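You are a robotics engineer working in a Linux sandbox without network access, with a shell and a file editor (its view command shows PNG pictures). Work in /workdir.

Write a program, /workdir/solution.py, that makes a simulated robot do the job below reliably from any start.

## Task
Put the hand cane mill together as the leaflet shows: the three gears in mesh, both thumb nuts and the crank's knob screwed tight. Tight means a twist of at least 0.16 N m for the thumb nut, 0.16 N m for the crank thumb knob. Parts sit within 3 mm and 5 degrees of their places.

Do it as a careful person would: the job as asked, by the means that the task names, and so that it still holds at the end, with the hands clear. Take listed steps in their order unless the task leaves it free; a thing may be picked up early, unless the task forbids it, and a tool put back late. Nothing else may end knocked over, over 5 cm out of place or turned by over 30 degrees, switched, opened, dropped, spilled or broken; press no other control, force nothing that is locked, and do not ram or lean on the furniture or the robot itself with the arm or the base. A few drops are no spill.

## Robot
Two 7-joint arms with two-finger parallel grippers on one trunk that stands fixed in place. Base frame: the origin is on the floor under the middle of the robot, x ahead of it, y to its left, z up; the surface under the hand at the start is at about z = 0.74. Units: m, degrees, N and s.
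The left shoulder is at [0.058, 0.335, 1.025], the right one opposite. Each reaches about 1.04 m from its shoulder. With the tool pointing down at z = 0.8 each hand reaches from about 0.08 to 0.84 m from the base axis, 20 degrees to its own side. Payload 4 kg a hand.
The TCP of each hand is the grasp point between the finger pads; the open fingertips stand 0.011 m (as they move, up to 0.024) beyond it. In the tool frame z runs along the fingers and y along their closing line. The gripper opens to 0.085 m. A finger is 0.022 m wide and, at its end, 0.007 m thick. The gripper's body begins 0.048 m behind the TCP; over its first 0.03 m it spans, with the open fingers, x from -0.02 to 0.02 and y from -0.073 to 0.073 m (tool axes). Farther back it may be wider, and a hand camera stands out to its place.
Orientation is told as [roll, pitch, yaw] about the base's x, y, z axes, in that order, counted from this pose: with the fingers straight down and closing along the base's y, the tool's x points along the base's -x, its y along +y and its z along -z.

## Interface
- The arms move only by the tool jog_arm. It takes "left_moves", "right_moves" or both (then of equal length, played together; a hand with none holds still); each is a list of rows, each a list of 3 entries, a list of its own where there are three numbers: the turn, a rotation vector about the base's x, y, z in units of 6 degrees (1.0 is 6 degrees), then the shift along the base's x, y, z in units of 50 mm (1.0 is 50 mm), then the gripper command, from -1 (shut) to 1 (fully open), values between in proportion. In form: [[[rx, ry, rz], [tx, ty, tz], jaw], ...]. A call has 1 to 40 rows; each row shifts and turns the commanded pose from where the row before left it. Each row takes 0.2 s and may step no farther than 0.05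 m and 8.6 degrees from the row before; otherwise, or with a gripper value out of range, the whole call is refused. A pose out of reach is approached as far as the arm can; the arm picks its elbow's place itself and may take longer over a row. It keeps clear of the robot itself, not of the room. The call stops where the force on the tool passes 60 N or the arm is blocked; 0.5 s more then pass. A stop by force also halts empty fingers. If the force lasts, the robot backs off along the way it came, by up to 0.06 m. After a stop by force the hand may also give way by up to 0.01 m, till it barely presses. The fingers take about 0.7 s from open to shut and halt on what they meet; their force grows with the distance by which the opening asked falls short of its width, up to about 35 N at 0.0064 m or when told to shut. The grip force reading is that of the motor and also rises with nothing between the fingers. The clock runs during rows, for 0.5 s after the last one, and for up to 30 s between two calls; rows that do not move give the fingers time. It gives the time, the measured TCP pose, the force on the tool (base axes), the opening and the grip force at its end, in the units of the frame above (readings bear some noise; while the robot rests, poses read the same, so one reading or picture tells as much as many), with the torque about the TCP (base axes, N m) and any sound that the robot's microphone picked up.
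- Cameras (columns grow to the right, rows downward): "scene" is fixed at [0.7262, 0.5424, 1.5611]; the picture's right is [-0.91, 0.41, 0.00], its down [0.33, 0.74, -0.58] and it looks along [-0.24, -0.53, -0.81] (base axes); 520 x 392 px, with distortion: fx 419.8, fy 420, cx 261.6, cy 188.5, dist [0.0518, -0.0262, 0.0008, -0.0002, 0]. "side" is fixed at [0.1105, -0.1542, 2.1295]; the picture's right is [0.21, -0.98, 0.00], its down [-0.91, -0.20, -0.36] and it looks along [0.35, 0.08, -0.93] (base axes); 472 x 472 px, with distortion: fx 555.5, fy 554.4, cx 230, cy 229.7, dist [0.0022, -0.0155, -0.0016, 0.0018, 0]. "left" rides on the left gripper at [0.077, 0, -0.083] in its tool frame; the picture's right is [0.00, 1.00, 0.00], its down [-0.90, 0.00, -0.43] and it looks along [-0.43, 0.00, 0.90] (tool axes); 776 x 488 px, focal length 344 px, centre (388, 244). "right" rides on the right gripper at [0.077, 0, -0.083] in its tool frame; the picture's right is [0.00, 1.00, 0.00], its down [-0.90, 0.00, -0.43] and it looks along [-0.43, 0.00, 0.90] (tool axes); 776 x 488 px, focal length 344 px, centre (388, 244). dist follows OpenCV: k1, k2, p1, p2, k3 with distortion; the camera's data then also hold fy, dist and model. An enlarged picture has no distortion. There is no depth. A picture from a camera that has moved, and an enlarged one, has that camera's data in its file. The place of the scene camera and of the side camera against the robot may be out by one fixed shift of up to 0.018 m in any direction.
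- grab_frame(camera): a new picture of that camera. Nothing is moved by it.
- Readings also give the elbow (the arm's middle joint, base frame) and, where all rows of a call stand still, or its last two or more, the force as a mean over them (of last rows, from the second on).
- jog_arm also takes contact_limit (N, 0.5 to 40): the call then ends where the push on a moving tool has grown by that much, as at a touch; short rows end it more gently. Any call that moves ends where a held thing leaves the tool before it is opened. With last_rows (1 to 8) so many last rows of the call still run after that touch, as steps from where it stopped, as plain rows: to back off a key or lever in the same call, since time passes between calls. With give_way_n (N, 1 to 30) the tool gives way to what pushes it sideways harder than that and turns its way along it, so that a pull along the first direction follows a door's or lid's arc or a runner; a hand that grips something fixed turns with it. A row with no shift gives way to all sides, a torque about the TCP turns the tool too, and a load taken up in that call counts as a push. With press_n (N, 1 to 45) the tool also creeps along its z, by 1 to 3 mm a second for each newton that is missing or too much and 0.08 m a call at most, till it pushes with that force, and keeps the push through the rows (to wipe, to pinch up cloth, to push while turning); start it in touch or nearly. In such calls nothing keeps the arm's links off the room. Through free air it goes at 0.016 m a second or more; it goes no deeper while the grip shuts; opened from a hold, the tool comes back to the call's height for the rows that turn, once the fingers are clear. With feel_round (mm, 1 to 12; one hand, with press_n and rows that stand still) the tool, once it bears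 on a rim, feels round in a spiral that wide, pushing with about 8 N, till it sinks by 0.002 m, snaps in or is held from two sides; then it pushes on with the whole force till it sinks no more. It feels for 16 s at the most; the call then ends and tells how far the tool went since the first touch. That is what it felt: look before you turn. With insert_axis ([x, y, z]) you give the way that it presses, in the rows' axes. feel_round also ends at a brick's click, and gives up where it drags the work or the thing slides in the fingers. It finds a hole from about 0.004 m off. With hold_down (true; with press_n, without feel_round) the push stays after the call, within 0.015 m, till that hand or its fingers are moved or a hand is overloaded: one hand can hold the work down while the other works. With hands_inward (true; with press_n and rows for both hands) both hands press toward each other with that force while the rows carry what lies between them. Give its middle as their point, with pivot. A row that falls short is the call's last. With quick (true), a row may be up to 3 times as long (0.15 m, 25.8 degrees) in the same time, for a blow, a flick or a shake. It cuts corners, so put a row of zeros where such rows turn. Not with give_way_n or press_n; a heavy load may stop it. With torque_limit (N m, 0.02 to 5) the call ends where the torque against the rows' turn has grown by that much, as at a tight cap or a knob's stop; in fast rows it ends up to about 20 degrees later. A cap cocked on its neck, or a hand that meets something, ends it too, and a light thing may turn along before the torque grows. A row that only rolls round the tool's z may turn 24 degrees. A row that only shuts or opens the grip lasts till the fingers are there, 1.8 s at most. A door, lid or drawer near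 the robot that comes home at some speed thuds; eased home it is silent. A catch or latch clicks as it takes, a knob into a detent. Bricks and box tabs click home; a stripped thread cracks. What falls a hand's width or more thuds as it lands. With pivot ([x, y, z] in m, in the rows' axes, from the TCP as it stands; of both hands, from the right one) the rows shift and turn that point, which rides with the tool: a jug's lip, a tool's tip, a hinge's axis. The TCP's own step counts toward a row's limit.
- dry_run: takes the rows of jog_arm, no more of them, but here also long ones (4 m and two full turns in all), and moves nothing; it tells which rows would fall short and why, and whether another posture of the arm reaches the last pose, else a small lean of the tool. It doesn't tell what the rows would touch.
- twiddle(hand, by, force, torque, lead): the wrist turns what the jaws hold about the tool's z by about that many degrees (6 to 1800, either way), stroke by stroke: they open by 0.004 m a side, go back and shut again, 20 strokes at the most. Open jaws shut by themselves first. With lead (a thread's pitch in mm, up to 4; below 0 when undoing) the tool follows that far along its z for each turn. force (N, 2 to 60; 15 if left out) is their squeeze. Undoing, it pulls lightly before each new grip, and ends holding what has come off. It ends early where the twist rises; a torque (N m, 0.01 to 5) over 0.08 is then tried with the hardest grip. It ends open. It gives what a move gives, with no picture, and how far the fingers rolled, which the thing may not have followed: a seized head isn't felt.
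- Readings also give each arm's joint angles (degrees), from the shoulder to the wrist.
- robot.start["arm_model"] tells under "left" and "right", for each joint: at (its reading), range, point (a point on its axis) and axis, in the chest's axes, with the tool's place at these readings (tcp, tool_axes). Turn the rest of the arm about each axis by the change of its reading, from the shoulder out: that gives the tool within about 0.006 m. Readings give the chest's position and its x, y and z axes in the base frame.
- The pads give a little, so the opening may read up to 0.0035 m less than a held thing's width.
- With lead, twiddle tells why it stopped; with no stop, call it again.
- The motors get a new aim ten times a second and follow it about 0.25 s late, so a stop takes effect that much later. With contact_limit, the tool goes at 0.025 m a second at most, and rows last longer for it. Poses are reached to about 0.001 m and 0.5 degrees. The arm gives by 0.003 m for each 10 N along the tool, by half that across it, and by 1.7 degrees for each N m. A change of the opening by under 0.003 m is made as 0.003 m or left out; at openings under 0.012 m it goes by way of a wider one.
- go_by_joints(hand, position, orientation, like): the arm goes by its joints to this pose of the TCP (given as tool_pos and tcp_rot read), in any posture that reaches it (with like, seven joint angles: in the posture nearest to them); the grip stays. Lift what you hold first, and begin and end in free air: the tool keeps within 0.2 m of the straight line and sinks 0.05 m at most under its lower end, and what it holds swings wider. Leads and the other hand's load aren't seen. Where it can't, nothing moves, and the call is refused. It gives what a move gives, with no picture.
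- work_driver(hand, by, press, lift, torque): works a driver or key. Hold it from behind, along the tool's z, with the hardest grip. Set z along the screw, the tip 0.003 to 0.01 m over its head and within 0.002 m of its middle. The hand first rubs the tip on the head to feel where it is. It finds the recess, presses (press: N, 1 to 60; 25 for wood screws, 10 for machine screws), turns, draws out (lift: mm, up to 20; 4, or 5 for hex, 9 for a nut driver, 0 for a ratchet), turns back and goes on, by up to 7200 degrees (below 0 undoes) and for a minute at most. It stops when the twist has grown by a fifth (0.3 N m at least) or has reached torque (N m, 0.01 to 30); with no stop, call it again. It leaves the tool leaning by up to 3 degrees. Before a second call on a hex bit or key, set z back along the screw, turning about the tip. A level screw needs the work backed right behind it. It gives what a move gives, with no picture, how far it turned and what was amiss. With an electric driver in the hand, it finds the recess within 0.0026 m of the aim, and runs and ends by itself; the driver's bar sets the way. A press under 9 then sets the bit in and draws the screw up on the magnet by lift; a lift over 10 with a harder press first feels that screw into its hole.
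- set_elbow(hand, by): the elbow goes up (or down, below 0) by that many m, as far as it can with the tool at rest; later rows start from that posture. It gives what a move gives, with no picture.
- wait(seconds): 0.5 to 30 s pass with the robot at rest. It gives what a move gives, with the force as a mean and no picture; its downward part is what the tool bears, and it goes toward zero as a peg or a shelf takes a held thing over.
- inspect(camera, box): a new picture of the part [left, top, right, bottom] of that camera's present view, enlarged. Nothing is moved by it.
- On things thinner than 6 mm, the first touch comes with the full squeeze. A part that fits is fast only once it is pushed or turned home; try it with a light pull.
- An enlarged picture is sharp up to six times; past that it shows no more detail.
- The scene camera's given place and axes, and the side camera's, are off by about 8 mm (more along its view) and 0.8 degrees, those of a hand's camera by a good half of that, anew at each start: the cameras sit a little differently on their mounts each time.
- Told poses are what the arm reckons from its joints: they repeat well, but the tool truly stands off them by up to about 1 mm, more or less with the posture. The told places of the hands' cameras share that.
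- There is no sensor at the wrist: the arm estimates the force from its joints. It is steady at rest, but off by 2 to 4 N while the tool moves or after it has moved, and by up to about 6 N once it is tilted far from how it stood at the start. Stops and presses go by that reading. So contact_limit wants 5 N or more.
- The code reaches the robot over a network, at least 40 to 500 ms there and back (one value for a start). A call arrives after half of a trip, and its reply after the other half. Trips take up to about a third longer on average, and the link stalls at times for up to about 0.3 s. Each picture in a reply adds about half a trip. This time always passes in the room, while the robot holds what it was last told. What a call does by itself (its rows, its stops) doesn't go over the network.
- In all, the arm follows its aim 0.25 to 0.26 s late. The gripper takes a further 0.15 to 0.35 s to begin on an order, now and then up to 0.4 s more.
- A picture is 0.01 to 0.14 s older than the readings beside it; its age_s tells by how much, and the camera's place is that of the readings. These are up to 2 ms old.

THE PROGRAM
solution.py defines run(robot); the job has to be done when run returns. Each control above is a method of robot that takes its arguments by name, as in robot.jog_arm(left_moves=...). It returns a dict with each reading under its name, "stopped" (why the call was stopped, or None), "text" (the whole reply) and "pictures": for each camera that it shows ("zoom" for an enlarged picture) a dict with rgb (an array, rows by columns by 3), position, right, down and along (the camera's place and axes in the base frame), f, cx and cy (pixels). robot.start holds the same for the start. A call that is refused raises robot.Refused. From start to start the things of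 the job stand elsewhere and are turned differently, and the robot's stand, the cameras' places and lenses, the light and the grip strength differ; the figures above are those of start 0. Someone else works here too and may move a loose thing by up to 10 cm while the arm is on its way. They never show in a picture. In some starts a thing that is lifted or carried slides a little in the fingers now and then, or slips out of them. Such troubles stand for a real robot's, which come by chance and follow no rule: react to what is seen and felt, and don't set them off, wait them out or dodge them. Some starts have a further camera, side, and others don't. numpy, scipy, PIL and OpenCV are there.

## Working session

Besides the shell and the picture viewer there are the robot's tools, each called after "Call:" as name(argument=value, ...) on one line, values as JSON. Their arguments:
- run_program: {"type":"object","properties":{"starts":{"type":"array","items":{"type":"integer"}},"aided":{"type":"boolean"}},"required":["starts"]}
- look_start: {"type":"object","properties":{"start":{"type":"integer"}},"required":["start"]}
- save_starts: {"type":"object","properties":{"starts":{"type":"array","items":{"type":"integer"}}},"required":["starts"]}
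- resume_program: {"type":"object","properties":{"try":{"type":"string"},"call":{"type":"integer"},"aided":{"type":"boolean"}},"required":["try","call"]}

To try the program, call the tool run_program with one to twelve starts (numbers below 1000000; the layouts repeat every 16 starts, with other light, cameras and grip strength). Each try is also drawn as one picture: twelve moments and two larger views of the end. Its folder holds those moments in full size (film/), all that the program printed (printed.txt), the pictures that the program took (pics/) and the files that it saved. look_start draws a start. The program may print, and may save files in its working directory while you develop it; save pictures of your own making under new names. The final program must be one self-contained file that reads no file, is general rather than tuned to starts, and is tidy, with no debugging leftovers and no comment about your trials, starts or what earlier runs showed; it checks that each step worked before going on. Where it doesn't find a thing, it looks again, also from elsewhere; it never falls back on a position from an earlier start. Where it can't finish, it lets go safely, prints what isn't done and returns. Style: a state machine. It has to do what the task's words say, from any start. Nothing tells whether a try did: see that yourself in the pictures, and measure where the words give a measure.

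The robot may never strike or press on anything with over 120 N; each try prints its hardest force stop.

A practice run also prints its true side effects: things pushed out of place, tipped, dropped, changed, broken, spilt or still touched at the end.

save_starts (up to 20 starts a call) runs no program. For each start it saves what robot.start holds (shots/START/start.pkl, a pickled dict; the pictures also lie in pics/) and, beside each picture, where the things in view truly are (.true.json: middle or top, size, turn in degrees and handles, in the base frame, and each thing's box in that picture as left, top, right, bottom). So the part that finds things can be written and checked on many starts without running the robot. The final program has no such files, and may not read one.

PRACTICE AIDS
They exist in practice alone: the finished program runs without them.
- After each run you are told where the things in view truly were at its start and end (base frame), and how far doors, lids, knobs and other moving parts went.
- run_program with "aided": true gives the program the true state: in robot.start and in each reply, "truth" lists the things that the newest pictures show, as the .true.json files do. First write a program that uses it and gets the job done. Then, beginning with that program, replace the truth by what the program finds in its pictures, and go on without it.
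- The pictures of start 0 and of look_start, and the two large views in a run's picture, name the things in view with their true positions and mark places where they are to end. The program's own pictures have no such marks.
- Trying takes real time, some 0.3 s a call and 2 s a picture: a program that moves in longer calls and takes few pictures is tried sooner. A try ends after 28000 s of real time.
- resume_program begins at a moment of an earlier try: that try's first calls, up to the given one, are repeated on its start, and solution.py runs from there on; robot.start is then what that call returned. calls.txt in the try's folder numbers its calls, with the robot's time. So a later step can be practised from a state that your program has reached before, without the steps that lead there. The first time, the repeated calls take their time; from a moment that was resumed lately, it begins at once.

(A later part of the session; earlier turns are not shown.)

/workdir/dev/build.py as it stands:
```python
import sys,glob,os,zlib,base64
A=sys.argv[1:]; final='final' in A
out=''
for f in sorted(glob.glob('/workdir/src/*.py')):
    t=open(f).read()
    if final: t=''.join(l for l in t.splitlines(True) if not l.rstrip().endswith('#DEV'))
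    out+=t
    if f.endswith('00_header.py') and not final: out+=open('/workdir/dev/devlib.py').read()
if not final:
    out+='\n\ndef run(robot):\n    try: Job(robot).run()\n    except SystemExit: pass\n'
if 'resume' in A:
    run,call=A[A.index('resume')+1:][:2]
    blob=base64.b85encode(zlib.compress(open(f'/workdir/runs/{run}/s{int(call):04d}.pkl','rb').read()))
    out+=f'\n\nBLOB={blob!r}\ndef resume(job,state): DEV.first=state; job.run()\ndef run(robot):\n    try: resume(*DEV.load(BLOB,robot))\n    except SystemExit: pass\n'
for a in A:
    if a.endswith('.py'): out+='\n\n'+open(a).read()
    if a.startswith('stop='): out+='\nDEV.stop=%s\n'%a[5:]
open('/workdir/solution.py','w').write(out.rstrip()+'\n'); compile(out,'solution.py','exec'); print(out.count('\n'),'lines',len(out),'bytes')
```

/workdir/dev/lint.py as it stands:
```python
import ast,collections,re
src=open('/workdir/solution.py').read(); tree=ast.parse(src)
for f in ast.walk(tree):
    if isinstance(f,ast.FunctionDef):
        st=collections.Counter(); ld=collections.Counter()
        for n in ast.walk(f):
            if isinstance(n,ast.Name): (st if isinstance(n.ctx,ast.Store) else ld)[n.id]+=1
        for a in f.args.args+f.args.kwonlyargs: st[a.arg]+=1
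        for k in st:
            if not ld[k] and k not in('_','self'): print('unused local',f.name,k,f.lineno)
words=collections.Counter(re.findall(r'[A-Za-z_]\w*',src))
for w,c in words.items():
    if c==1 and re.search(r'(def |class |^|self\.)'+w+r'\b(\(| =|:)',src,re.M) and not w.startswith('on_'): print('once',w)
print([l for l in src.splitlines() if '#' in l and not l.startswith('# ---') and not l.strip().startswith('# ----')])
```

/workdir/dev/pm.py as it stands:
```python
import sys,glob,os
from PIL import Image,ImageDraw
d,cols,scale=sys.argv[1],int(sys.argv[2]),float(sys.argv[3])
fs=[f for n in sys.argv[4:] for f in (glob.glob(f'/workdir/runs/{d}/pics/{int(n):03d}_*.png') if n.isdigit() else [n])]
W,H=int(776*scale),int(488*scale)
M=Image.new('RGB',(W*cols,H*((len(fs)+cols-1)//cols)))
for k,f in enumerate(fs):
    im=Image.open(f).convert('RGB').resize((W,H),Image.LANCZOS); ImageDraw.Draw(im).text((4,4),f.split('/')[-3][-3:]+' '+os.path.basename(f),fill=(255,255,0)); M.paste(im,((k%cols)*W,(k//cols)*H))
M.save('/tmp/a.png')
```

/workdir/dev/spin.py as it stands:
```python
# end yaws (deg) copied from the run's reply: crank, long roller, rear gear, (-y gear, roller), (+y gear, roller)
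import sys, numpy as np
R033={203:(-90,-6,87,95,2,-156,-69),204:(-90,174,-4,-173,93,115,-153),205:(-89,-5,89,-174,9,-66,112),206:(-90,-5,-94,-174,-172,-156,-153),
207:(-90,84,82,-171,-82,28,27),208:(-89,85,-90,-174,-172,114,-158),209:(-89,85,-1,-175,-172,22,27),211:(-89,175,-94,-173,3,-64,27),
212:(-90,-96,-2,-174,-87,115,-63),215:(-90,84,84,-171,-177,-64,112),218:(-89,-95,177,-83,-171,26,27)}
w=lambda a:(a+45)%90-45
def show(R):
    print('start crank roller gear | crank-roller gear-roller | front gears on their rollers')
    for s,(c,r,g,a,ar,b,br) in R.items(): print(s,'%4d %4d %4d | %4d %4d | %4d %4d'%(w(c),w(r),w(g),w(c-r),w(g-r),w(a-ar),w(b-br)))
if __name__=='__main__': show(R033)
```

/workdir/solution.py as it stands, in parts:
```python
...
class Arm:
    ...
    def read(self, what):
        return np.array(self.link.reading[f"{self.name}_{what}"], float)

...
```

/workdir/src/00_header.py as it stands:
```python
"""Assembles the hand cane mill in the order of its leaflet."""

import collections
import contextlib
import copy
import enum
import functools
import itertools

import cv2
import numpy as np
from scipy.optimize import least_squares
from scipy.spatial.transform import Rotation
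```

```bash
cd /workdir; python3 dev/build.py final; python3 dev/lint.py | cut -c1-330 | tail -4; awk 'length>120' solution.py; grep -c DEV solution.py; python3 -c "import solution; print('ok')"; diff bak/solution_k.py solution.py; cp solution.py bak/solution_l.py; cp -r src bak/src_l
```

```text
2906 lines 132907 bytes
once __getitem__
once __matmul__
once __call__
['SQUARE_PLAY = 5.5  # degrees, either way, of a square bore on its shaft', "# seat: the part's place on the base; entry: how far above it (mm) the part first meets the mill;", '# period: the turn about its axis after which the seat is the same (0 where any turn will do).', "# The crank goes on with its play taken up against the
0
ok
321a322
> SQUARE_PLAY = 5.5  # degrees, either way, of a square bore on its shaft
1158a1160
> # The crank goes on with its play taken up against the knob's twist, and is eased back afterward.
1169c1171
<     + [Step(CRANK, at_mm(*HOLES[2], 104), 22, 360), Step(KNOB, at_mm(*HOLES[2], 116), 10, 0)]
---
>     + [Step(CRANK, at_mm(*HOLES[2], 104, SQUARE_PLAY), 22, 360), Step(KNOB, at_mm(*HOLES[2], 116), 10, 0)]
2374d2375
< SQUARE_PLAY = 3.5
2743c2744
<             overshoot = np.sign(self.keying) * min(abs(self.keying), SQUARE_PLAY)
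---
>             overshoot = np.sign(self.keying) * SQUARE_PLAY if step.kind is GEAR else 0
2779a2781,2786
>     def ease_crank(self):
>         """Turn the crank back toward the middle of its play."""
>         arm, crank, degrees = self.steadier, self.scene.seated_at(STEPS[-2]), -0.65 * SQUARE_PLAY
>         arm.move(arm.aim.turned(turn_z(degrees), crank.pose.p + arm.bias), 0.002)
>         crank.pose = crank.pose.spun(degrees)
> 
2782a2790
>             self.ease_crank()
```

Call:
run_program(starts=[210,213,214,216,217,219,221,222,223,225,231])

```text
start 210: the program ran to its end; ended at 1907 s after 839 calls; force stops 0; side effects: none; picture: runs/034_start210/film.png
truly, at the start (base frame, m): bronze bush middle [0.442, 0.18, 0.75], turned 113.0 degrees; long roller middle [0.601, 0.083, 0.77], turned 99.0 degrees; brass gear middle [0.388, -0.333, 0.751], turned 14.0 degrees; bronze bush middle [0.357, 0.081, 0.75], turned 107.0 degrees; short roller middle [0.674, 0.198, 0.803], turned -90.0 degrees; brass gear middle [0.489, -0.451, 0.759], turned 162.0 degrees; bronze bush middle [0.488, 0.006, 0.758], turned -136.0 degrees; short roller middle [0.745, -0.234, 0.803], turned -138.0 degrees; brass gear middle [0.545, -0.546, 0.759], turned -95.0 degrees; cane guide middle [0.618, 0.02, 0.779], turned -90.0 degrees; mill bridge middle [0.718, -0.445, 0.761], turned -90.0 degrees; spacer sleeve middle [0.58, 0.207, 0.783], turned 155.0 degrees; spacer sleeve middle [0.628, 0.209, 0.783], turned -71.0 degrees; mill crank middle [0.613, -0.399, 0.776], turned -90.0 degrees; thumb nut middle [0.441, -0.111, 0.747], turned -96.0 degrees; thumb nut middle [0.438, -0.187, 0.747], turned -140.0 degrees
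truly, at the end (base frame, m): bronze bush middle [0.646, -0.179, 0.768], turned 124.0 degrees; long roller middle [0.647, -0.179, 0.829], turned -93.0 degrees; brass gear middle [0.611, -0.21, 0.863], turned 6.0 degrees; bronze bush middle [0.611, -0.148, 0.768], turned 75.0 degrees; short roller middle [0.611, -0.148, 0.817], turned -155.0 degrees; brass gear middle [0.646, -0.179, 0.863], turned 177.0 degrees; bronze bush middle [0.611, -0.21, 0.768], turned -133.0 degrees; short roller middle [0.61, -0.21, 0.817], turned -173.0 degrees; brass gear middle [0.611, -0.148, 0.863], turned -67.0 degrees; cane guide middle [0.66, -0.129, 0.801], turned 139.0 degrees; mill bridge middle [0.629, -0.179, 0.845], turned -90.0 degrees; spacer sleeve middle [0.629, -0.261, 0.805], turned 157.0 degrees; spacer sleeve middle [0.629, -0.097, 0.805], turned -108.0 degrees; mill crank middle [0.647, -0.183, 0.902], turned -87.0 degrees; thumb nut middle [0.628, -0.262, 0.857], turned 148.0 degrees; thumb nut middle [0.629, -0.098, 0.857], turned 125.0 degrees
take: the right arm was stopped: stopped in row 6 (right hand): the held thing left the tool; the commanded pose is now the measured one
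carry: the left arm was stopped: stopped in row 7 (left hand): the held thing left the tool; the commanded pose is now the measured one

start 213: the program ran to its end; ended at 2320 s after 822 calls; force stops 0; side effects: none; picture: runs/034_start213/film.png
truly, at the start (base frame, m): bronze bush middle [0.412, 0.169, 0.75], turned 175.0 degrees; long roller middle [0.788, 0.083, 0.807], turned -28.0 degrees; brass gear middle [0.394, -0.051, 0.751], turned 168.0 degrees; bronze bush middle [0.479, 0.1, 0.758], turned 167.0 degrees; short roller middle [0.65, 0.238, 0.795], turned 20.0 degrees; brass gear middle [0.489, -0.455, 0.759], turned -57.0 degrees; bronze bush middle [0.424, -0.195, 0.75], turned 62.0 degrees; short roller middle [0.745, -0.25, 0.803], turned 49.0 degrees; brass gear middle [0.541, -0.553, 0.759], turned 16.0 degrees; cane guide middle [0.618, 0.02, 0.779], turned -90.0 degrees; mill bridge middle [0.718, -0.445, 0.761], turned -90.0 degrees; spacer sleeve middle [0.774, 0.143, 0.783], turned -155.0 degrees; spacer sleeve middle [0.709, 0.194, 0.783], turned 177.0 degrees; mill crank middle [0.613, -0.399, 0.776], turned -90.0 degrees; thumb nut middle [0.533, -0.008, 0.755], turned 30.0 degrees; thumb nut middle [0.388, 0.011, 0.747], turned -88.0 degrees
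truly, at the end (base frame, m): bronze bush middle [0.647, -0.179, 0.768], turned 105.0 degrees; long roller middle [0.647, -0.179, 0.829], turned -94.0 degrees; brass gear middle [0.611, -0.21, 0.863], turned 96.0 degrees; bronze bush middle [0.611, -0.21, 0.768], turned -179.0 degrees; short roller middle [0.611, -0.148, 0.817], turned 24.0 degrees; brass gear middle [0.647, -0.179, 0.863], turned -95.0 degrees; short roller middle [0.611, -0.21, 0.817], turned 7.0 degrees; brass gear middle [0.612, -0.148, 0.863], turned 24.0 degrees; cane guide middle [0.659, -0.129, 0.801], turned 140.0 degrees; mill bridge middle [0.629, -0.18, 0.845], turned -90.0 degrees; spacer sleeve middle [0.629, -0.098, 0.805], turned 164.0 degrees; spacer sleeve middle [0.629, -0.261, 0.805], turned -149.0 degrees; mill crank middle [0.648, -0.183, 0.902], turned -87.0 degrees; thumb nut middle [0.628, -0.097, 0.857], turned -91.0 degrees; thumb nut middle [0.629, -0.261, 0.857], turned 115.0 degrees; crank thumb knob middle [0.647, -0.179, 0.895], turned -143.0 degrees
take: the crank thumb knob is not between the fingers
examine: the crank thumb knob is not where it was

start 214: the program ran to its end; ended at 2067 s after 882 calls; force stops 0; side effects: none; picture: runs/034_start214/film.png
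truly, at the start (base frame, m): bronze bush middle [0.369, 0.107, 0.75], turned -141.0 degrees; long roller middle [0.759, 0.239, 0.807], turned -100.0 degrees; brass gear middle [0.451, -0.359, 0.757], turned 24.0 degrees; bronze bush middle [0.484, 0.116, 0.758], turned -177.0 degrees; short roller middle [0.591, 0.11, 0.803], turned 142.0 degrees; brass gear middle [0.513, -0.443, 0.759], turned -90.0 degrees; bronze bush middle [0.396, 0.023, 0.75], turned 35.0 degrees; short roller middle [0.751, 0.037, 0.803], turned -101.0 degrees; brass gear middle [0.539, -0.554, 0.759], turned -119.0 degrees; cane guide middle [0.618, 0.02, 0.779], turned -90.0 degrees; mill bridge middle [0.718, -0.445, 0.761], turned -90.0 degrees; spacer sleeve middle [0.726, 0.12, 0.783], turned -106.0 degrees; spacer sleeve middle [0.649, 0.216, 0.783], turned 65.0 degrees; mill crank middle [0.613, -0.399, 0.776], turned -90.0 degrees; thumb nut middle [0.424, -0.134, 0.747], turned -77.0 degrees; thumb nut middle [0.661, 0.057, 0.755], turned 171.0 degrees
truly, at the end (base frame, m): bronze bush middle [0.611, -0.148, 0.768], turned -171.0 degrees; long roller middle [0.647, -0.179, 0.829], turned 178.0 degrees; brass gear middle [0.612, -0.21, 0.863], turned 6.0 degrees; bronze bush middle [0.611, -0.21, 0.768], turned -168.0 degrees; short roller middle [0.611, -0.21, 0.817], turned 96.0 degrees; brass gear middle [0.647, -0.178, 0.863], turned -93.0 degrees; bronze bush middle [0.647, -0.179, 0.768], turned 16.0 degrees; short roller middle [0.611, -0.148, 0.817], turned -154.0 degrees; brass gear middle [0.611, -0.148, 0.863], turned -155.0 degrees; cane guide middle [0.659, -0.129, 0.801], turned 138.0 degrees; mill bridge middle [0.629, -0.18, 0.845], turned -90.0 degrees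; spacer sleeve middle [0.629, -0.262, 0.805], turned -84.0 degrees; spacer sleeve middle [0.629, -0.097, 0.805], turned 48.0 degrees; mill crank middle [0.647, -0.183, 0.902], turned -86.0 degrees; thumb nut middle [0.628, -0.262, 0.857], turned 124.0 degrees; thumb nut middle [0.628, -0.098, 0.857], turned 45.0 degrees
take: the right arm was stopped: stopped in row 6 (right hand): the held thing left the tool; the commanded pose is now the measured one
carry: the right arm was stopped: stopped in row 7 (right hand): the held thing left the tool; the commanded pose is now the measured one

start 216: the program ran to its end; ended at 1996 s after 730 calls; force stops 0; side effects: none; picture: runs/034_start216/film.png
truly, at the start (base frame, m): bronze bush middle [0.44, 0.079, 0.75], turned 84.0 degrees; long roller middle [0.686, 0.106, 0.815], turned 35.0 degrees; brass gear middle [0.421, -0.339, 0.751], turned -21.0 degrees; bronze bush middle [0.389, 0.084, 0.75], turned 70.0 degrees; short roller middle [0.606, 0.24, 0.795], turned -11.0 degrees; brass gear middle [0.549, -0.494, 0.759], turned 27.0 degrees; bronze bush middle [0.542, 0.026, 0.758], turned 89.0 degrees; short roller middle [0.681, -0.008, 0.803], turned -5.0 degrees; brass gear middle [0.377, -0.428, 0.751], turned -157.0 degrees; cane guide middle [0.618, 0.02, 0.779], turned -90.0 degrees; mill bridge middle [0.718, -0.445, 0.761], turned -90.0 degrees; spacer sleeve middle [0.797, 0.117, 0.775], turned 172.0 degrees; spacer sleeve middle [0.582, 0.119, 0.783], turned -11.0 degrees; mill crank middle [0.613, -0.399, 0.776], turned -90.0 degrees; thumb nut middle [0.47, -0.045, 0.755], turned 167.0 degrees; thumb nut middle [0.424, -0.099, 0.747], turned 111.0 degrees
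truly, at the end (base frame, m): bronze bush middle [0.646, -0.179, 0.768], turned 111.0 degrees; long roller middle [0.646, -0.179, 0.829], turned -4.0 degrees; brass gear middle [0.61, -0.147, 0.863], turned -65.0 degrees; bronze bush middle [0.61, -0.148, 0.768], turned 44.0 degrees; short roller middle [0.611, -0.148, 0.817], turned -65.0 degrees; brass gear middle [0.647, -0.179, 0.863], turned -4.0 degrees; bronze bush middle [0.611, -0.21, 0.769], turned 104.0 degrees; short roller middle [0.611, -0.21, 0.817], turned 5.0 degrees; brass gear middle [0.611, -0.209, 0.863], turned -173.0 degrees; cane guide middle [0.659, -0.129, 0.801], turned 139.0 degrees; mill bridge middle [0.628, -0.179, 0.845], turned -90.0 degrees; spacer sleeve middle [0.629, -0.097, 0.805], turned 143.0 degrees; spacer sleeve middle [0.629, -0.261, 0.805], turned -7.0 degrees; mill crank middle [0.647, -0.183, 0.902], turned -88.0 degrees; thumb nut middle [0.628, -0.262, 0.857], turned 23.0 degrees; thumb nut middle [0.628, -0.098, 0.857], turned -29.0 degrees

start 217: the program ran to its end; ended at 2142 s after 837 calls; force stops 0; side effects: none; picture: runs/034_start217/film.png
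truly, at the start (base frame, m): bronze bush middle [0.534, 0.086, 0.758], turned -1.0 degrees; long roller middle [0.794, 0.207, 0.807], turned 34.0 degrees; brass gear middle [0.446, -0.229, 0.756], turned -114.0 degrees; bronze bush middle [0.468, 0.131, 0.758], turned 50.0 degrees; short roller middle [0.583, 0.299, 0.762], turned -179.0 degrees; brass gear middle [0.443, -0.424, 0.756], turned -11.0 degrees; bronze bush middle [0.495, -0.013, 0.758], turned 78.0 degrees; short roller middle [0.666, -0.013, 0.803], turned 111.0 degrees; brass gear middle [0.513, -0.531, 0.759], turned -90.0 degrees; cane guide middle [0.618, 0.02, 0.779], turned -90.0 degrees; mill bridge middle [0.718, -0.445, 0.761], turned -90.0 degrees; spacer sleeve middle [0.642, 0.24, 0.775], turned -148.0 degrees; spacer sleeve middle [0.768, 0.116, 0.783], turned -166.0 degrees; mill crank middle [0.613, -0.399, 0.776], turned -90.0 degrees; thumb nut middle [0.439, -0.008, 0.747], turned -59.0 degrees; thumb nut middle [0.452, -0.089, 0.752], turned 131.0 degrees
truly, at the end (base frame, m): bronze bush middle [0.647, -0.179, 0.768], turned -10.0 degrees; long roller middle [0.647, -0.179, 0.829], turned 86.0 degrees; brass gear middle [0.611, -0.148, 0.863], turned -157.0 degrees; bronze bush middle [0.611, -0.21, 0.768], turned -31.0 degrees; short roller middle [0.611, -0.148, 0.817], turned 25.0 degrees; brass gear middle [0.612, -0.211, 0.863], turned 6.0 degrees; bronze bush middle [0.611, -0.148, 0.768], turned 73.0 degrees; short roller middle [0.612, -0.21, 0.817], turned 96.0 degrees; brass gear middle [0.648, -0.179, 0.863], turned -4.0 degrees; cane guide middle [0.66, -0.129, 0.801], turned -41.0 degrees; mill bridge middle [0.629, -0.18, 0.845], turned -90.0 degrees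; spacer sleeve middle [0.629, -0.262, 0.805], turned -130.0 degrees; spacer sleeve middle [0.629, -0.098, 0.805], turned 170.0 degrees; mill crank middle [0.648, -0.183, 0.902], turned -87.0 degrees; thumb nut middle [0.629, -0.262, 0.857], turned -177.0 degrees; thumb nut middle [0.629, -0.098, 0.857], turned 158.0 degrees
carry: the right arm was stopped: stopped in row 5 (right hand): the held thing left the tool; the commanded pose is now the measured one
carry: the left arm was stopped: stopped in row 6 (left hand): the held thing left the tool; the commanded pose is now the measured one
carry: the mill bridge has shifted in the fingers

start 219: the program ran to its end; ended at 2160 s after 804 calls; force stops 0; side effects: none; picture: runs/034_start219/film.png
truly, at the start (base frame, m): bronze bush middle [0.46, 0.197, 0.758], turned 11.0 degrees; long roller middle [0.717, 0.125, 0.815], turned 105.0 degrees; brass gear middle [0.537, -0.344, 0.759], turned 115.0 degrees; bronze bush middle [0.541, 0.211, 0.758], turned 27.0 degrees; short roller middle [0.731, 0.277, 0.762], turned -7.0 degrees; brass gear middle [0.447, -0.442, 0.757], turned 39.0 degrees; bronze bush middle [0.448, -0.145, 0.752], turned 112.0 degrees; short roller middle [0.744, -0.049, 0.803], turned -25.0 degrees; brass gear middle [0.534, -0.459, 0.759], turned -161.0 degrees; cane guide middle [0.618, 0.02, 0.779], turned -90.0 degrees; mill bridge middle [0.718, -0.445, 0.761], turned -90.0 degrees; spacer sleeve middle [0.62, 0.199, 0.783], turned -93.0 degrees; spacer sleeve middle [0.721, 0.053, 0.783], turned -109.0 degrees; mill crank middle [0.613, -0.399, 0.776], turned -90.0 degrees; thumb nut middle [0.531, 0.001, 0.755], turned 5.0 degrees; thumb nut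 middle [0.464, -0.09, 0.755], turned 72.0 degrees
truly, at the end (base frame, m): bronze bush middle [0.611, -0.21, 0.768], turned 16.0 degrees; long roller middle [0.646, -0.179, 0.829], turned -3.0 degrees; brass gear middle [0.647, -0.179, 0.863], turned 86.0 degrees; bronze bush middle [0.611, -0.148, 0.768], turned 15.0 degrees; short roller middle [0.611, -0.148, 0.817], turned -66.0 degrees; brass gear middle [0.611, -0.21, 0.863], turned 97.0 degrees; bronze bush middle [0.646, -0.179, 0.768], turned -47.0 degrees; short roller middle [0.612, -0.21, 0.817], turned 5.0 degrees; brass gear middle [0.612, -0.148, 0.863], turned -156.0 degrees; cane guide middle [0.66, -0.13, 0.801], turned 139.0 degrees; mill bridge middle [0.629, -0.179, 0.845], turned -90.0 degrees; spacer sleeve middle [0.629, -0.098, 0.805], turned -107.0 degrees; spacer sleeve middle [0.629, -0.262, 0.805], turned -104.0 degrees; mill crank middle [0.647, -0.183, 0.902], turned -87.0 degrees; thumb nut middle [0.629, -0.262, 0.857], turned -136.0 degrees; thumb nut middle [0.629, -0.098, 0.857], turned -75.0 degrees
take: the brass gear is not between the fingers
examine: the brass gear is not where it was

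start 221: the program ran to its end; ended at 2017 s after 845 calls; force stops 0; side effects: none; picture: runs/034_start221/film.png
truly, at the start (base frame, m): bronze bush middle [0.443, 0.241, 0.75], turned -89.0 degrees; long roller middle [0.868, 0.093, 0.762], turned 90.0 degrees; brass gear middle [0.426, -0.253, 0.751], turned 151.0 degrees; bronze bush middle [0.446, 0.093, 0.75], turned 111.0 degrees; short roller middle [0.669, 0.204, 0.803], turned 43.0 degrees; brass gear middle [0.466, -0.448, 0.759], turned -67.0 degrees; bronze bush middle [0.552, 0.028, 0.758], turned -146.0 degrees; short roller middle [0.832, -0.047, 0.762], turned 22.0 degrees; brass gear middle [0.538, -0.533, 0.759], turned 78.0 degrees; cane guide middle [0.618, 0.02, 0.779], turned -90.0 degrees; mill bridge middle [0.718, -0.445, 0.761], turned -90.0 degrees; spacer sleeve middle [0.792, 0.232, 0.775], turned 14.0 degrees; spacer sleeve middle [0.764, 0.151, 0.783], turned -148.0 degrees; mill crank middle [0.632, -0.393, 0.776], turned -94.0 degrees; thumb nut middle [0.5, -0.051, 0.755], turned 56.0 degrees; thumb nut middle [0.549, -0.348, 0.755], turned -65.0 degrees
truly, at the end (base frame, m): bronze bush middle [0.647, -0.179, 0.768], turned -103.0 degrees; long roller middle [0.647, -0.179, 0.829], turned -3.0 degrees; brass gear middle [0.611, -0.211, 0.863], turned -174.0 degrees; bronze bush middle [0.611, -0.148, 0.768], turned 94.0 degrees; short roller middle [0.611, -0.211, 0.817], turned 6.0 degrees; brass gear middle [0.611, -0.149, 0.863], turned -66.0 degrees; bronze bush middle [0.611, -0.211, 0.768], turned -118.0 degrees; short roller middle [0.611, -0.149, 0.817], turned 114.0 degrees; brass gear middle [0.647, -0.179, 0.863], turned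 86.0 degrees; cane guide middle [0.659, -0.13, 0.801], turned 140.0 degrees; mill bridge middle [0.628, -0.18, 0.845], turned -90.0 degrees; spacer sleeve middle [0.629, -0.097, 0.805], turned -16.0 degrees; spacer sleeve middle [0.629, -0.262, 0.805], turned -130.0 degrees; mill crank middle [0.647, -0.184, 0.902], turned -87.0 degrees; thumb nut middle [0.628, -0.262, 0.857], turned -97.0 degrees; thumb nut middle [0.628, -0.098, 0.857], turned 180.0 degrees
carry: the left arm was stopped: stopped in row 17 (left hand): the held thing left the tool; the commanded pose is now the measured one
carry: the right arm was stopped: stopped in row 6 (right hand): the held thing left the tool; the commanded pose is now the measured one

start 222: the program ran to its end; ended at 2033 s after 771 calls; force stops 0; side effects: none; picture: runs/034_start222/film.png
truly, at the start (base frame, m): bronze bush middle [0.409, 0.205, 0.75], turned 130.0 degrees; long roller middle [0.622, 0.213, 0.77], turned 68.0 degrees; brass gear middle [0.45, -0.204, 0.757], turned 162.0 degrees; bronze bush middle [0.366, 0.095, 0.75], turned 113.0 degrees; short roller middle [0.793, 0.12, 0.795], turned -118.0 degrees; brass gear middle [0.505, -0.515, 0.759], turned -94.0 degrees; bronze bush middle [0.505, 0.022, 0.758], turned -57.0 degrees; short roller middle [0.754, -0.022, 0.803], turned -177.0 degrees; brass gear middle [0.34, -0.429, 0.751], turned -103.0 degrees; cane guide middle [0.618, 0.02, 0.779], turned -90.0 degrees; mill bridge middle [0.718, -0.445, 0.761], turned -90.0 degrees; spacer sleeve middle [0.56, 0.27, 0.748], turned -84.0 degrees; spacer sleeve middle [0.656, 0.104, 0.783], turned -36.0 degrees; mill crank middle [0.613, -0.399, 0.776], turned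 -90.0 degrees; thumb nut middle [0.573, 0.038, 0.755], turned -150.0 degrees; thumb nut middle [0.496, -0.134, 0.755], turned -64.0 degrees
truly, at the end (base frame, m): bronze bush middle [0.647, -0.18, 0.768], turned 150.0 degrees; long roller middle [0.647, -0.18, 0.829], turned 88.0 degrees; brass gear middle [0.611, -0.211, 0.863], turned -175.0 degrees; bronze bush middle [0.611, -0.148, 0.768], turned 95.0 degrees; short roller middle [0.611, -0.149, 0.817], turned -155.0 degrees; brass gear middle [0.647, -0.18, 0.863], turned -92.0 degrees; bronze bush middle [0.611, -0.211, 0.768], turned -49.0 degrees; short roller middle [0.611, -0.211, 0.817], turned -174.0 degrees; brass gear middle [0.61, -0.148, 0.863], turned -157.0 degrees; cane guide middle [0.659, -0.13, 0.801], turned 139.0 degrees; mill bridge middle [0.628, -0.18, 0.845], turned -90.0 degrees; spacer sleeve middle [0.629, -0.097, 0.805], turned 7.0 degrees; spacer sleeve middle [0.629, -0.262, 0.805], turned -37.0 degrees; mill crank middle [0.647, -0.184, 0.902], turned -86.0 degrees; thumb nut middle [0.628, -0.262, 0.857], turned 61.0 degrees; thumb nut middle [0.629, -0.098, 0.857], turned 160.0 degrees

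start 223: the program ran to its end; ended at 1892 s after 752 calls; force stops 0; side effects: none; picture: runs/034_start223/film.png
truly, at the start (base frame, m): bronze bush middle [0.49, 0.215, 0.75], turned -54.0 degrees; long roller middle [0.838, 0.243, 0.807], turned 59.0 degrees; brass gear middle [0.529, -0.179, 0.759], turned 25.0 degrees; bronze bush middle [0.542, 0.226, 0.758], turned 101.0 degrees; short roller middle [0.69, 0.187, 0.803], turned -62.0 degrees; brass gear middle [0.572, -0.412, 0.759], turned 37.0 degrees; bronze bush middle [0.512, 0.14, 0.758], turned -64.0 degrees; short roller middle [0.736, 0.071, 0.803], turned 58.0 degrees; brass gear middle [0.454, -0.314, 0.751], turned -150.0 degrees; cane guide middle [0.668, 0.12, 0.779], turned -90.0 degrees; mill bridge middle [0.768, -0.345, 0.761], turned -90.0 degrees; spacer sleeve middle [0.636, 0.27, 0.783], turned -120.0 degrees; spacer sleeve middle [0.753, 0.208, 0.783], turned 126.0 degrees; mill crank middle [0.663, -0.299, 0.776], turned -90.0 degrees; thumb nut middle [0.625, 0.133, 0.755], turned 6.0 degrees; thumb nut middle [0.475, -0.08, 0.747], turned 26.0 degrees
truly, at the end (base frame, m): bronze bush middle [0.66, -0.049, 0.768], turned -47.0 degrees; long roller middle [0.697, -0.08, 0.829], turned -3.0 degrees; brass gear middle [0.66, -0.049, 0.863], turned 25.0 degrees; bronze bush middle [0.697, -0.08, 0.768], turned 93.0 degrees; short roller middle [0.661, -0.112, 0.817], turned 5.0 degrees; brass gear middle [0.696, -0.08, 0.863], turned -4.0 degrees; bronze bush middle [0.66, -0.112, 0.768], turned -17.0 degrees; short roller middle [0.661, -0.049, 0.817], turned 25.0 degrees; brass gear middle [0.661, -0.111, 0.863], turned -173.0 degrees;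 cane guide middle [0.709, -0.03, 0.801], turned -41.0 degrees; mill bridge middle [0.678, -0.081, 0.845], turned -90.0 degrees; spacer sleeve middle [0.679, 0.002, 0.805], turned -145.0 degrees; spacer sleeve middle [0.679, -0.162, 0.805], turned 96.0 degrees; mill crank middle [0.697, -0.085, 0.902], turned -88.0 degrees; thumb nut middle [0.678, 0.002, 0.857], turned -136.0 degrees; thumb nut middle [0.678, -0.162, 0.857], turned -132.0 degrees
aim: the mill doesn't show where it was

start 225: the program ran to its end; ended at 1984 s after 754 calls; force stops 0; side effects: none; picture: runs/034_start225/film.png
truly, at the start (base frame, m): bronze bush middle [0.626, 0.191, 0.758], turned 8.0 degrees; long roller middle [0.888, 0.269, 0.807], turned 136.0 degrees; brass gear middle [0.433, -0.316, 0.751], turned 162.0 degrees; bronze bush middle [0.542, 0.147, 0.75], turned -164.0 degrees; short roller middle [0.722, 0.138, 0.803], turned -106.0 degrees; brass gear middle [0.605, -0.369, 0.759], turned 55.0 degrees; bronze bush middle [0.521, -0.091, 0.75], turned -15.0 degrees; short roller middle [0.84, 0.012, 0.803], turned 94.0 degrees; brass gear middle [0.676, -0.516, 0.759], turned 7.0 degrees; cane guide middle [0.718, 0.07, 0.779], turned -90.0 degrees; mill bridge middle [0.818, -0.395, 0.761], turned -90.0 degrees; spacer sleeve middle [0.738, 0.262, 0.783], turned -73.0 degrees; spacer sleeve middle [0.696, 0.248, 0.783], turned -4.0 degrees; mill crank middle [0.707, -0.329, 0.776], turned -77.0 degrees; thumb nut middle [0.445, -0.24, 0.747], turned 63.0 degrees; thumb nut middle [0.547, 0.001, 0.749], turned -172.0 degrees
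truly, at the end (base frame, m): bronze bush middle [0.711, -0.098, 0.768], turned -12.0 degrees; long roller middle [0.747, -0.128, 0.829], turned 87.0 degrees; brass gear middle [0.711, -0.161, 0.863], turned -173.0 degrees; bronze bush middle [0.711, -0.161, 0.768], turned -174.0 degrees; short roller middle [0.711, -0.161, 0.817], turned -85.0 degrees; brass gear middle [0.712, -0.098, 0.863], turned 23.0 degrees; bronze bush middle [0.747, -0.129, 0.768], turned 77.0 degrees; short roller middle [0.712, -0.098, 0.817], turned 25.0 degrees; brass gear middle [0.747, -0.129, 0.863], turned -3.0 degrees; cane guide middle [0.759, -0.079, 0.801], turned -41.0 degrees; mill bridge middle [0.729, -0.129, 0.845], turned -90.0 degrees; spacer sleeve middle [0.729, -0.047, 0.805], turned -83.0 degrees; spacer sleeve middle [0.729, -0.211, 0.805], turned 23.0 degrees; mill crank middle [0.747, -0.133, 0.902], turned -87.0 degrees; thumb nut middle [0.729, -0.211, 0.857], turned -92.0 degrees; thumb nut middle [0.729, -0.047, 0.857], turned -74.0 degrees

start 231: the program ran to its end; ended at 3356 s after 1553 calls; force stops 0; side effects: cm roller1 is still touched; picture: runs/034_start231/film.png
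truly, at the start (base frame, m): bronze bush middle [0.476, 0.082, 0.758], turned 33.0 degrees; long roller middle [0.67, 0.137, 0.807], turned 121.0 degrees; brass gear middle [0.438, -0.404, 0.755], turned 140.0 degrees; bronze bush middle [0.503, -0.011, 0.758], turned 87.0 degrees; short roller middle [0.742, 0.201, 0.762], turned 180.0 degrees; brass gear middle [0.56, -0.627, 0.759], turned 40.0 degrees; bronze bush middle [0.474, -0.061, 0.758], turned -133.0 degrees; short roller middle [0.745, -0.07, 0.803], turned -165.0 degrees; brass gear middle [0.373, -0.545, 0.751], turned -74.0 degrees; cane guide middle [0.618, -0.08, 0.779], turned -90.0 degrees; mill bridge middle [0.718, -0.545, 0.761], turned -90.0 degrees; spacer sleeve middle [0.7, 0.006, 0.783], turned 126.0 degrees; spacer sleeve middle [0.635, -0.033, 0.783], turned -79.0 degrees; mill crank middle [0.613, -0.499, 0.776], turned -90.0 degrees; thumb nut middle [0.468, -0.282, 0.755], turned -14.0 degrees; thumb nut middle [0.394, -0.168, 0.747], turned 82.0 degrees
truly, at the end (base frame, m): bronze bush middle [0.646, -0.28, 0.768], turned 37.0 degrees; long roller middle [0.67, 0.137, 0.807], turned 121.0 degrees; brass gear middle [0.438, -0.404, 0.755], turned 140.0 degrees; bronze bush middle [0.61, -0.311, 0.768], turned 24.0 degrees; short roller middle [0.174, 0.077, 0.757], turned -180.0 degrees; brass gear middle [0.56, -0.627, 0.759], turned 40.0 degrees; bronze bush middle [0.61, -0.249, 0.768], turned -157.0 degrees; short roller middle [0.61, -0.311, 0.817], turned 180.0 degrees; brass gear middle [0.373, -0.545, 0.751], turned -74.0 degrees; cane guide middle [0.659, -0.229, 0.801], turned 138.0 degrees; mill bridge middle [0.718, -0.545, 0.761], turned -90.0 degrees; spacer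 sleeve middle [0.7, 0.006, 0.783], turned 126.0 degrees; spacer sleeve middle [0.635, -0.033, 0.783], turned -79.0 degrees; mill crank middle [0.613, -0.499, 0.776], turned -90.0 degrees; thumb nut middle [0.468, -0.282, 0.755], turned -14.0 degrees; thumb nut middle [0.394, -0.168, 0.747], turned 82.0 degrees
carry: the right arm was stopped: stopped in row 6 (right hand): the held thing left the tool; the commanded pose is now the measured one
examine: the short roller is not where it was
examine: the short roller is not where it was
examine: the short roller is not where it was
examine: the short roller is not where it was
examine: the short roller is not where it was
examine: the short roller is not where it was
examine: the short roller is not where it was
examine: the short roller is not where it was
examine: the short roller is not where it was
examine: the short roller is not where it was
examine: the short roller is not where it was
not done: the short roller is not fitted
not done: the long roller is not fitted
not done: the spacer sleeve is not fitted
not done: the spacer sleeve is not fitted
not done: the mill bridge is not fitted
not done: the thumb nut is not fitted
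not done: the thumb nut is not fitted
not done: the brass gear is not fitted
not done: the brass gear is not fitted
not done: the brass gear is not fitted
not done: the mill crank is not fitted
not done: the crank thumb knob is not fitted
```

```bash
cd /workdir; cmp solution.py bak/solution_l.py && echo same; python3 - <<'EOF'
import sys; sys.path.insert(0,'/workdir/dev')
from spin import *
show({210:(-87,-93,177,6,-173,-67,-155),213:(-87,-94,-95,96,7,24,24),214:(-86,178,-93,6,96,-155,-154),216:(-88,-4,-4,-173,5,-65,-65),217:(-87,86,-4,6,96,-157,25),219:(-87,-3,86,97,5,-156,-66),221:(-87,-3,86,-174,6,-66,114),222:(-86,88,-92,-175,-174,-157,-155),223:(-88,-3,-4,-173,5,25,25),225:(-87,87,-3,-173,-85,23,25)})
EOF
python3 dev/pm.py x 4 0.45 $(for d in runs/034_start2[12]*; do ls /workdir/$d/pics/*zoom.png | sort -V | tail -1; done); cp /tmp/a.png /tmp/knobs034.png
```

```text
same
start crank roller gear | crank-roller gear-roller | front gears on their rollers
210    3   -3   -3 |    6    0 |   -1   -2
213    3   -4   -5 |    7   -1 |   -1    0
214    4   -2   -3 |    6   -1 |    0   -1
216    2   -4   -4 |    6    0 |    2    0
217    3   -4   -4 |    7    0 |    0   -2
219    3   -3   -4 |    6   -1 |    2    0
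221    3   -3   -4 |    6   -1 |    0    0
222    4   -2   -2 |    6    0 |   -1   -2
223    2   -3   -4 |    5   -1 |    2    0
225    3   -3   -3 |    6    0 |    2   -2
```

View /workdir/runs/034_start231/film.png

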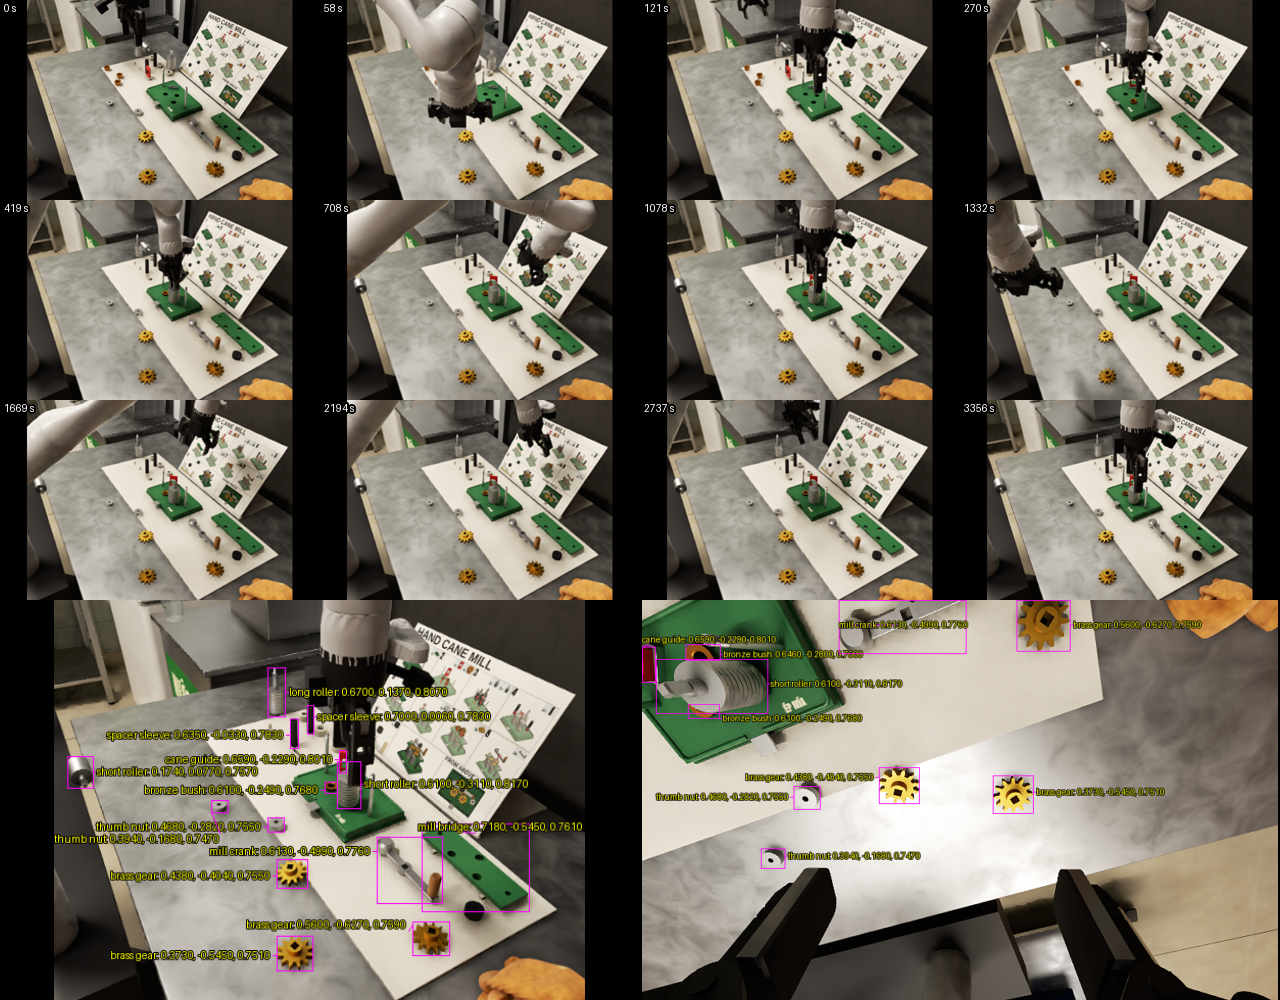

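View /tmp/knobs034.png

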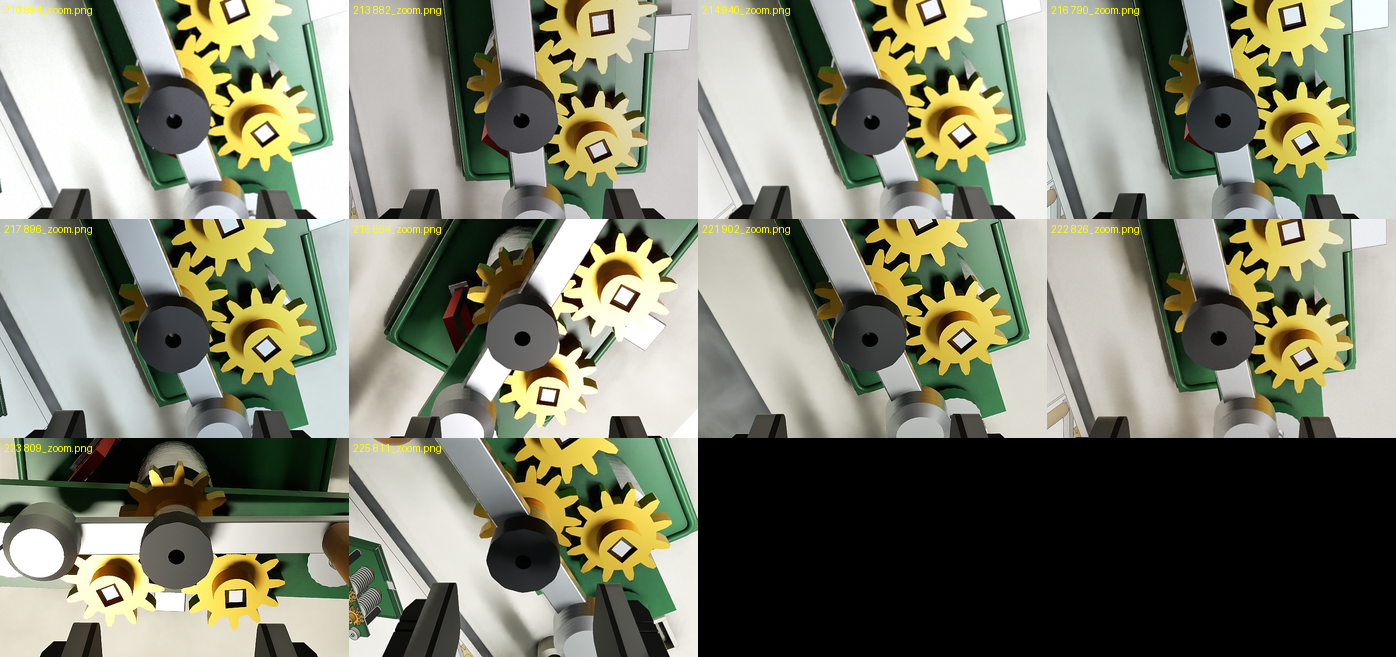

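```bash
cd /workdir; cmp solution.py runs/034_start210/solution.py && echo "solution.py is the program that was tried"; grep -nE "open\(|DEV|truth|pickle|np\.load|imread|imwrite" solution.py; for d in runs/034_start*; do echo "$d slips=$(grep -c 'left the tool' $d/printed.txt) notdone=$(grep -c 'not done' $d/printed.txt) twiddles=$(grep -c twiddle $d/calls.txt)"; done
```

```text
solution.py is the program that was tried
runs/034_start210 slips=2 notdone=0 twiddles=15
runs/034_start213 slips=0 notdone=0 twiddles=15
runs/034_start214 slips=2 notdone=0 twiddles=15
runs/034_start216 slips=0 notdone=0 twiddles=15
runs/034_start217 slips=2 notdone=0 twiddles=15
runs/034_start219 slips=0 notdone=0 twiddles=15
runs/034_start221 slips=2 notdone=0 twiddles=15
runs/034_start222 slips=0 notdone=0 twiddles=15
runs/034_start223 slips=0 notdone=0 twiddles=15
runs/034_start225 slips=0 notdone=0 twiddles=15
runs/034_start231 slips=1 notdone=12 twiddles=0
```

```bash
cd /workdir && cmp solution.py bak/solution_l.py && echo identical && python3 -c "import ast;ast.parse(open('solution.py').read());print('parses')" && wc -l solution.py && grep -nE "open\(|truth|DEV|pickle|imwrite|np\.load" solution.py | head
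```

```text
identical
parses
2906 solution.py
```

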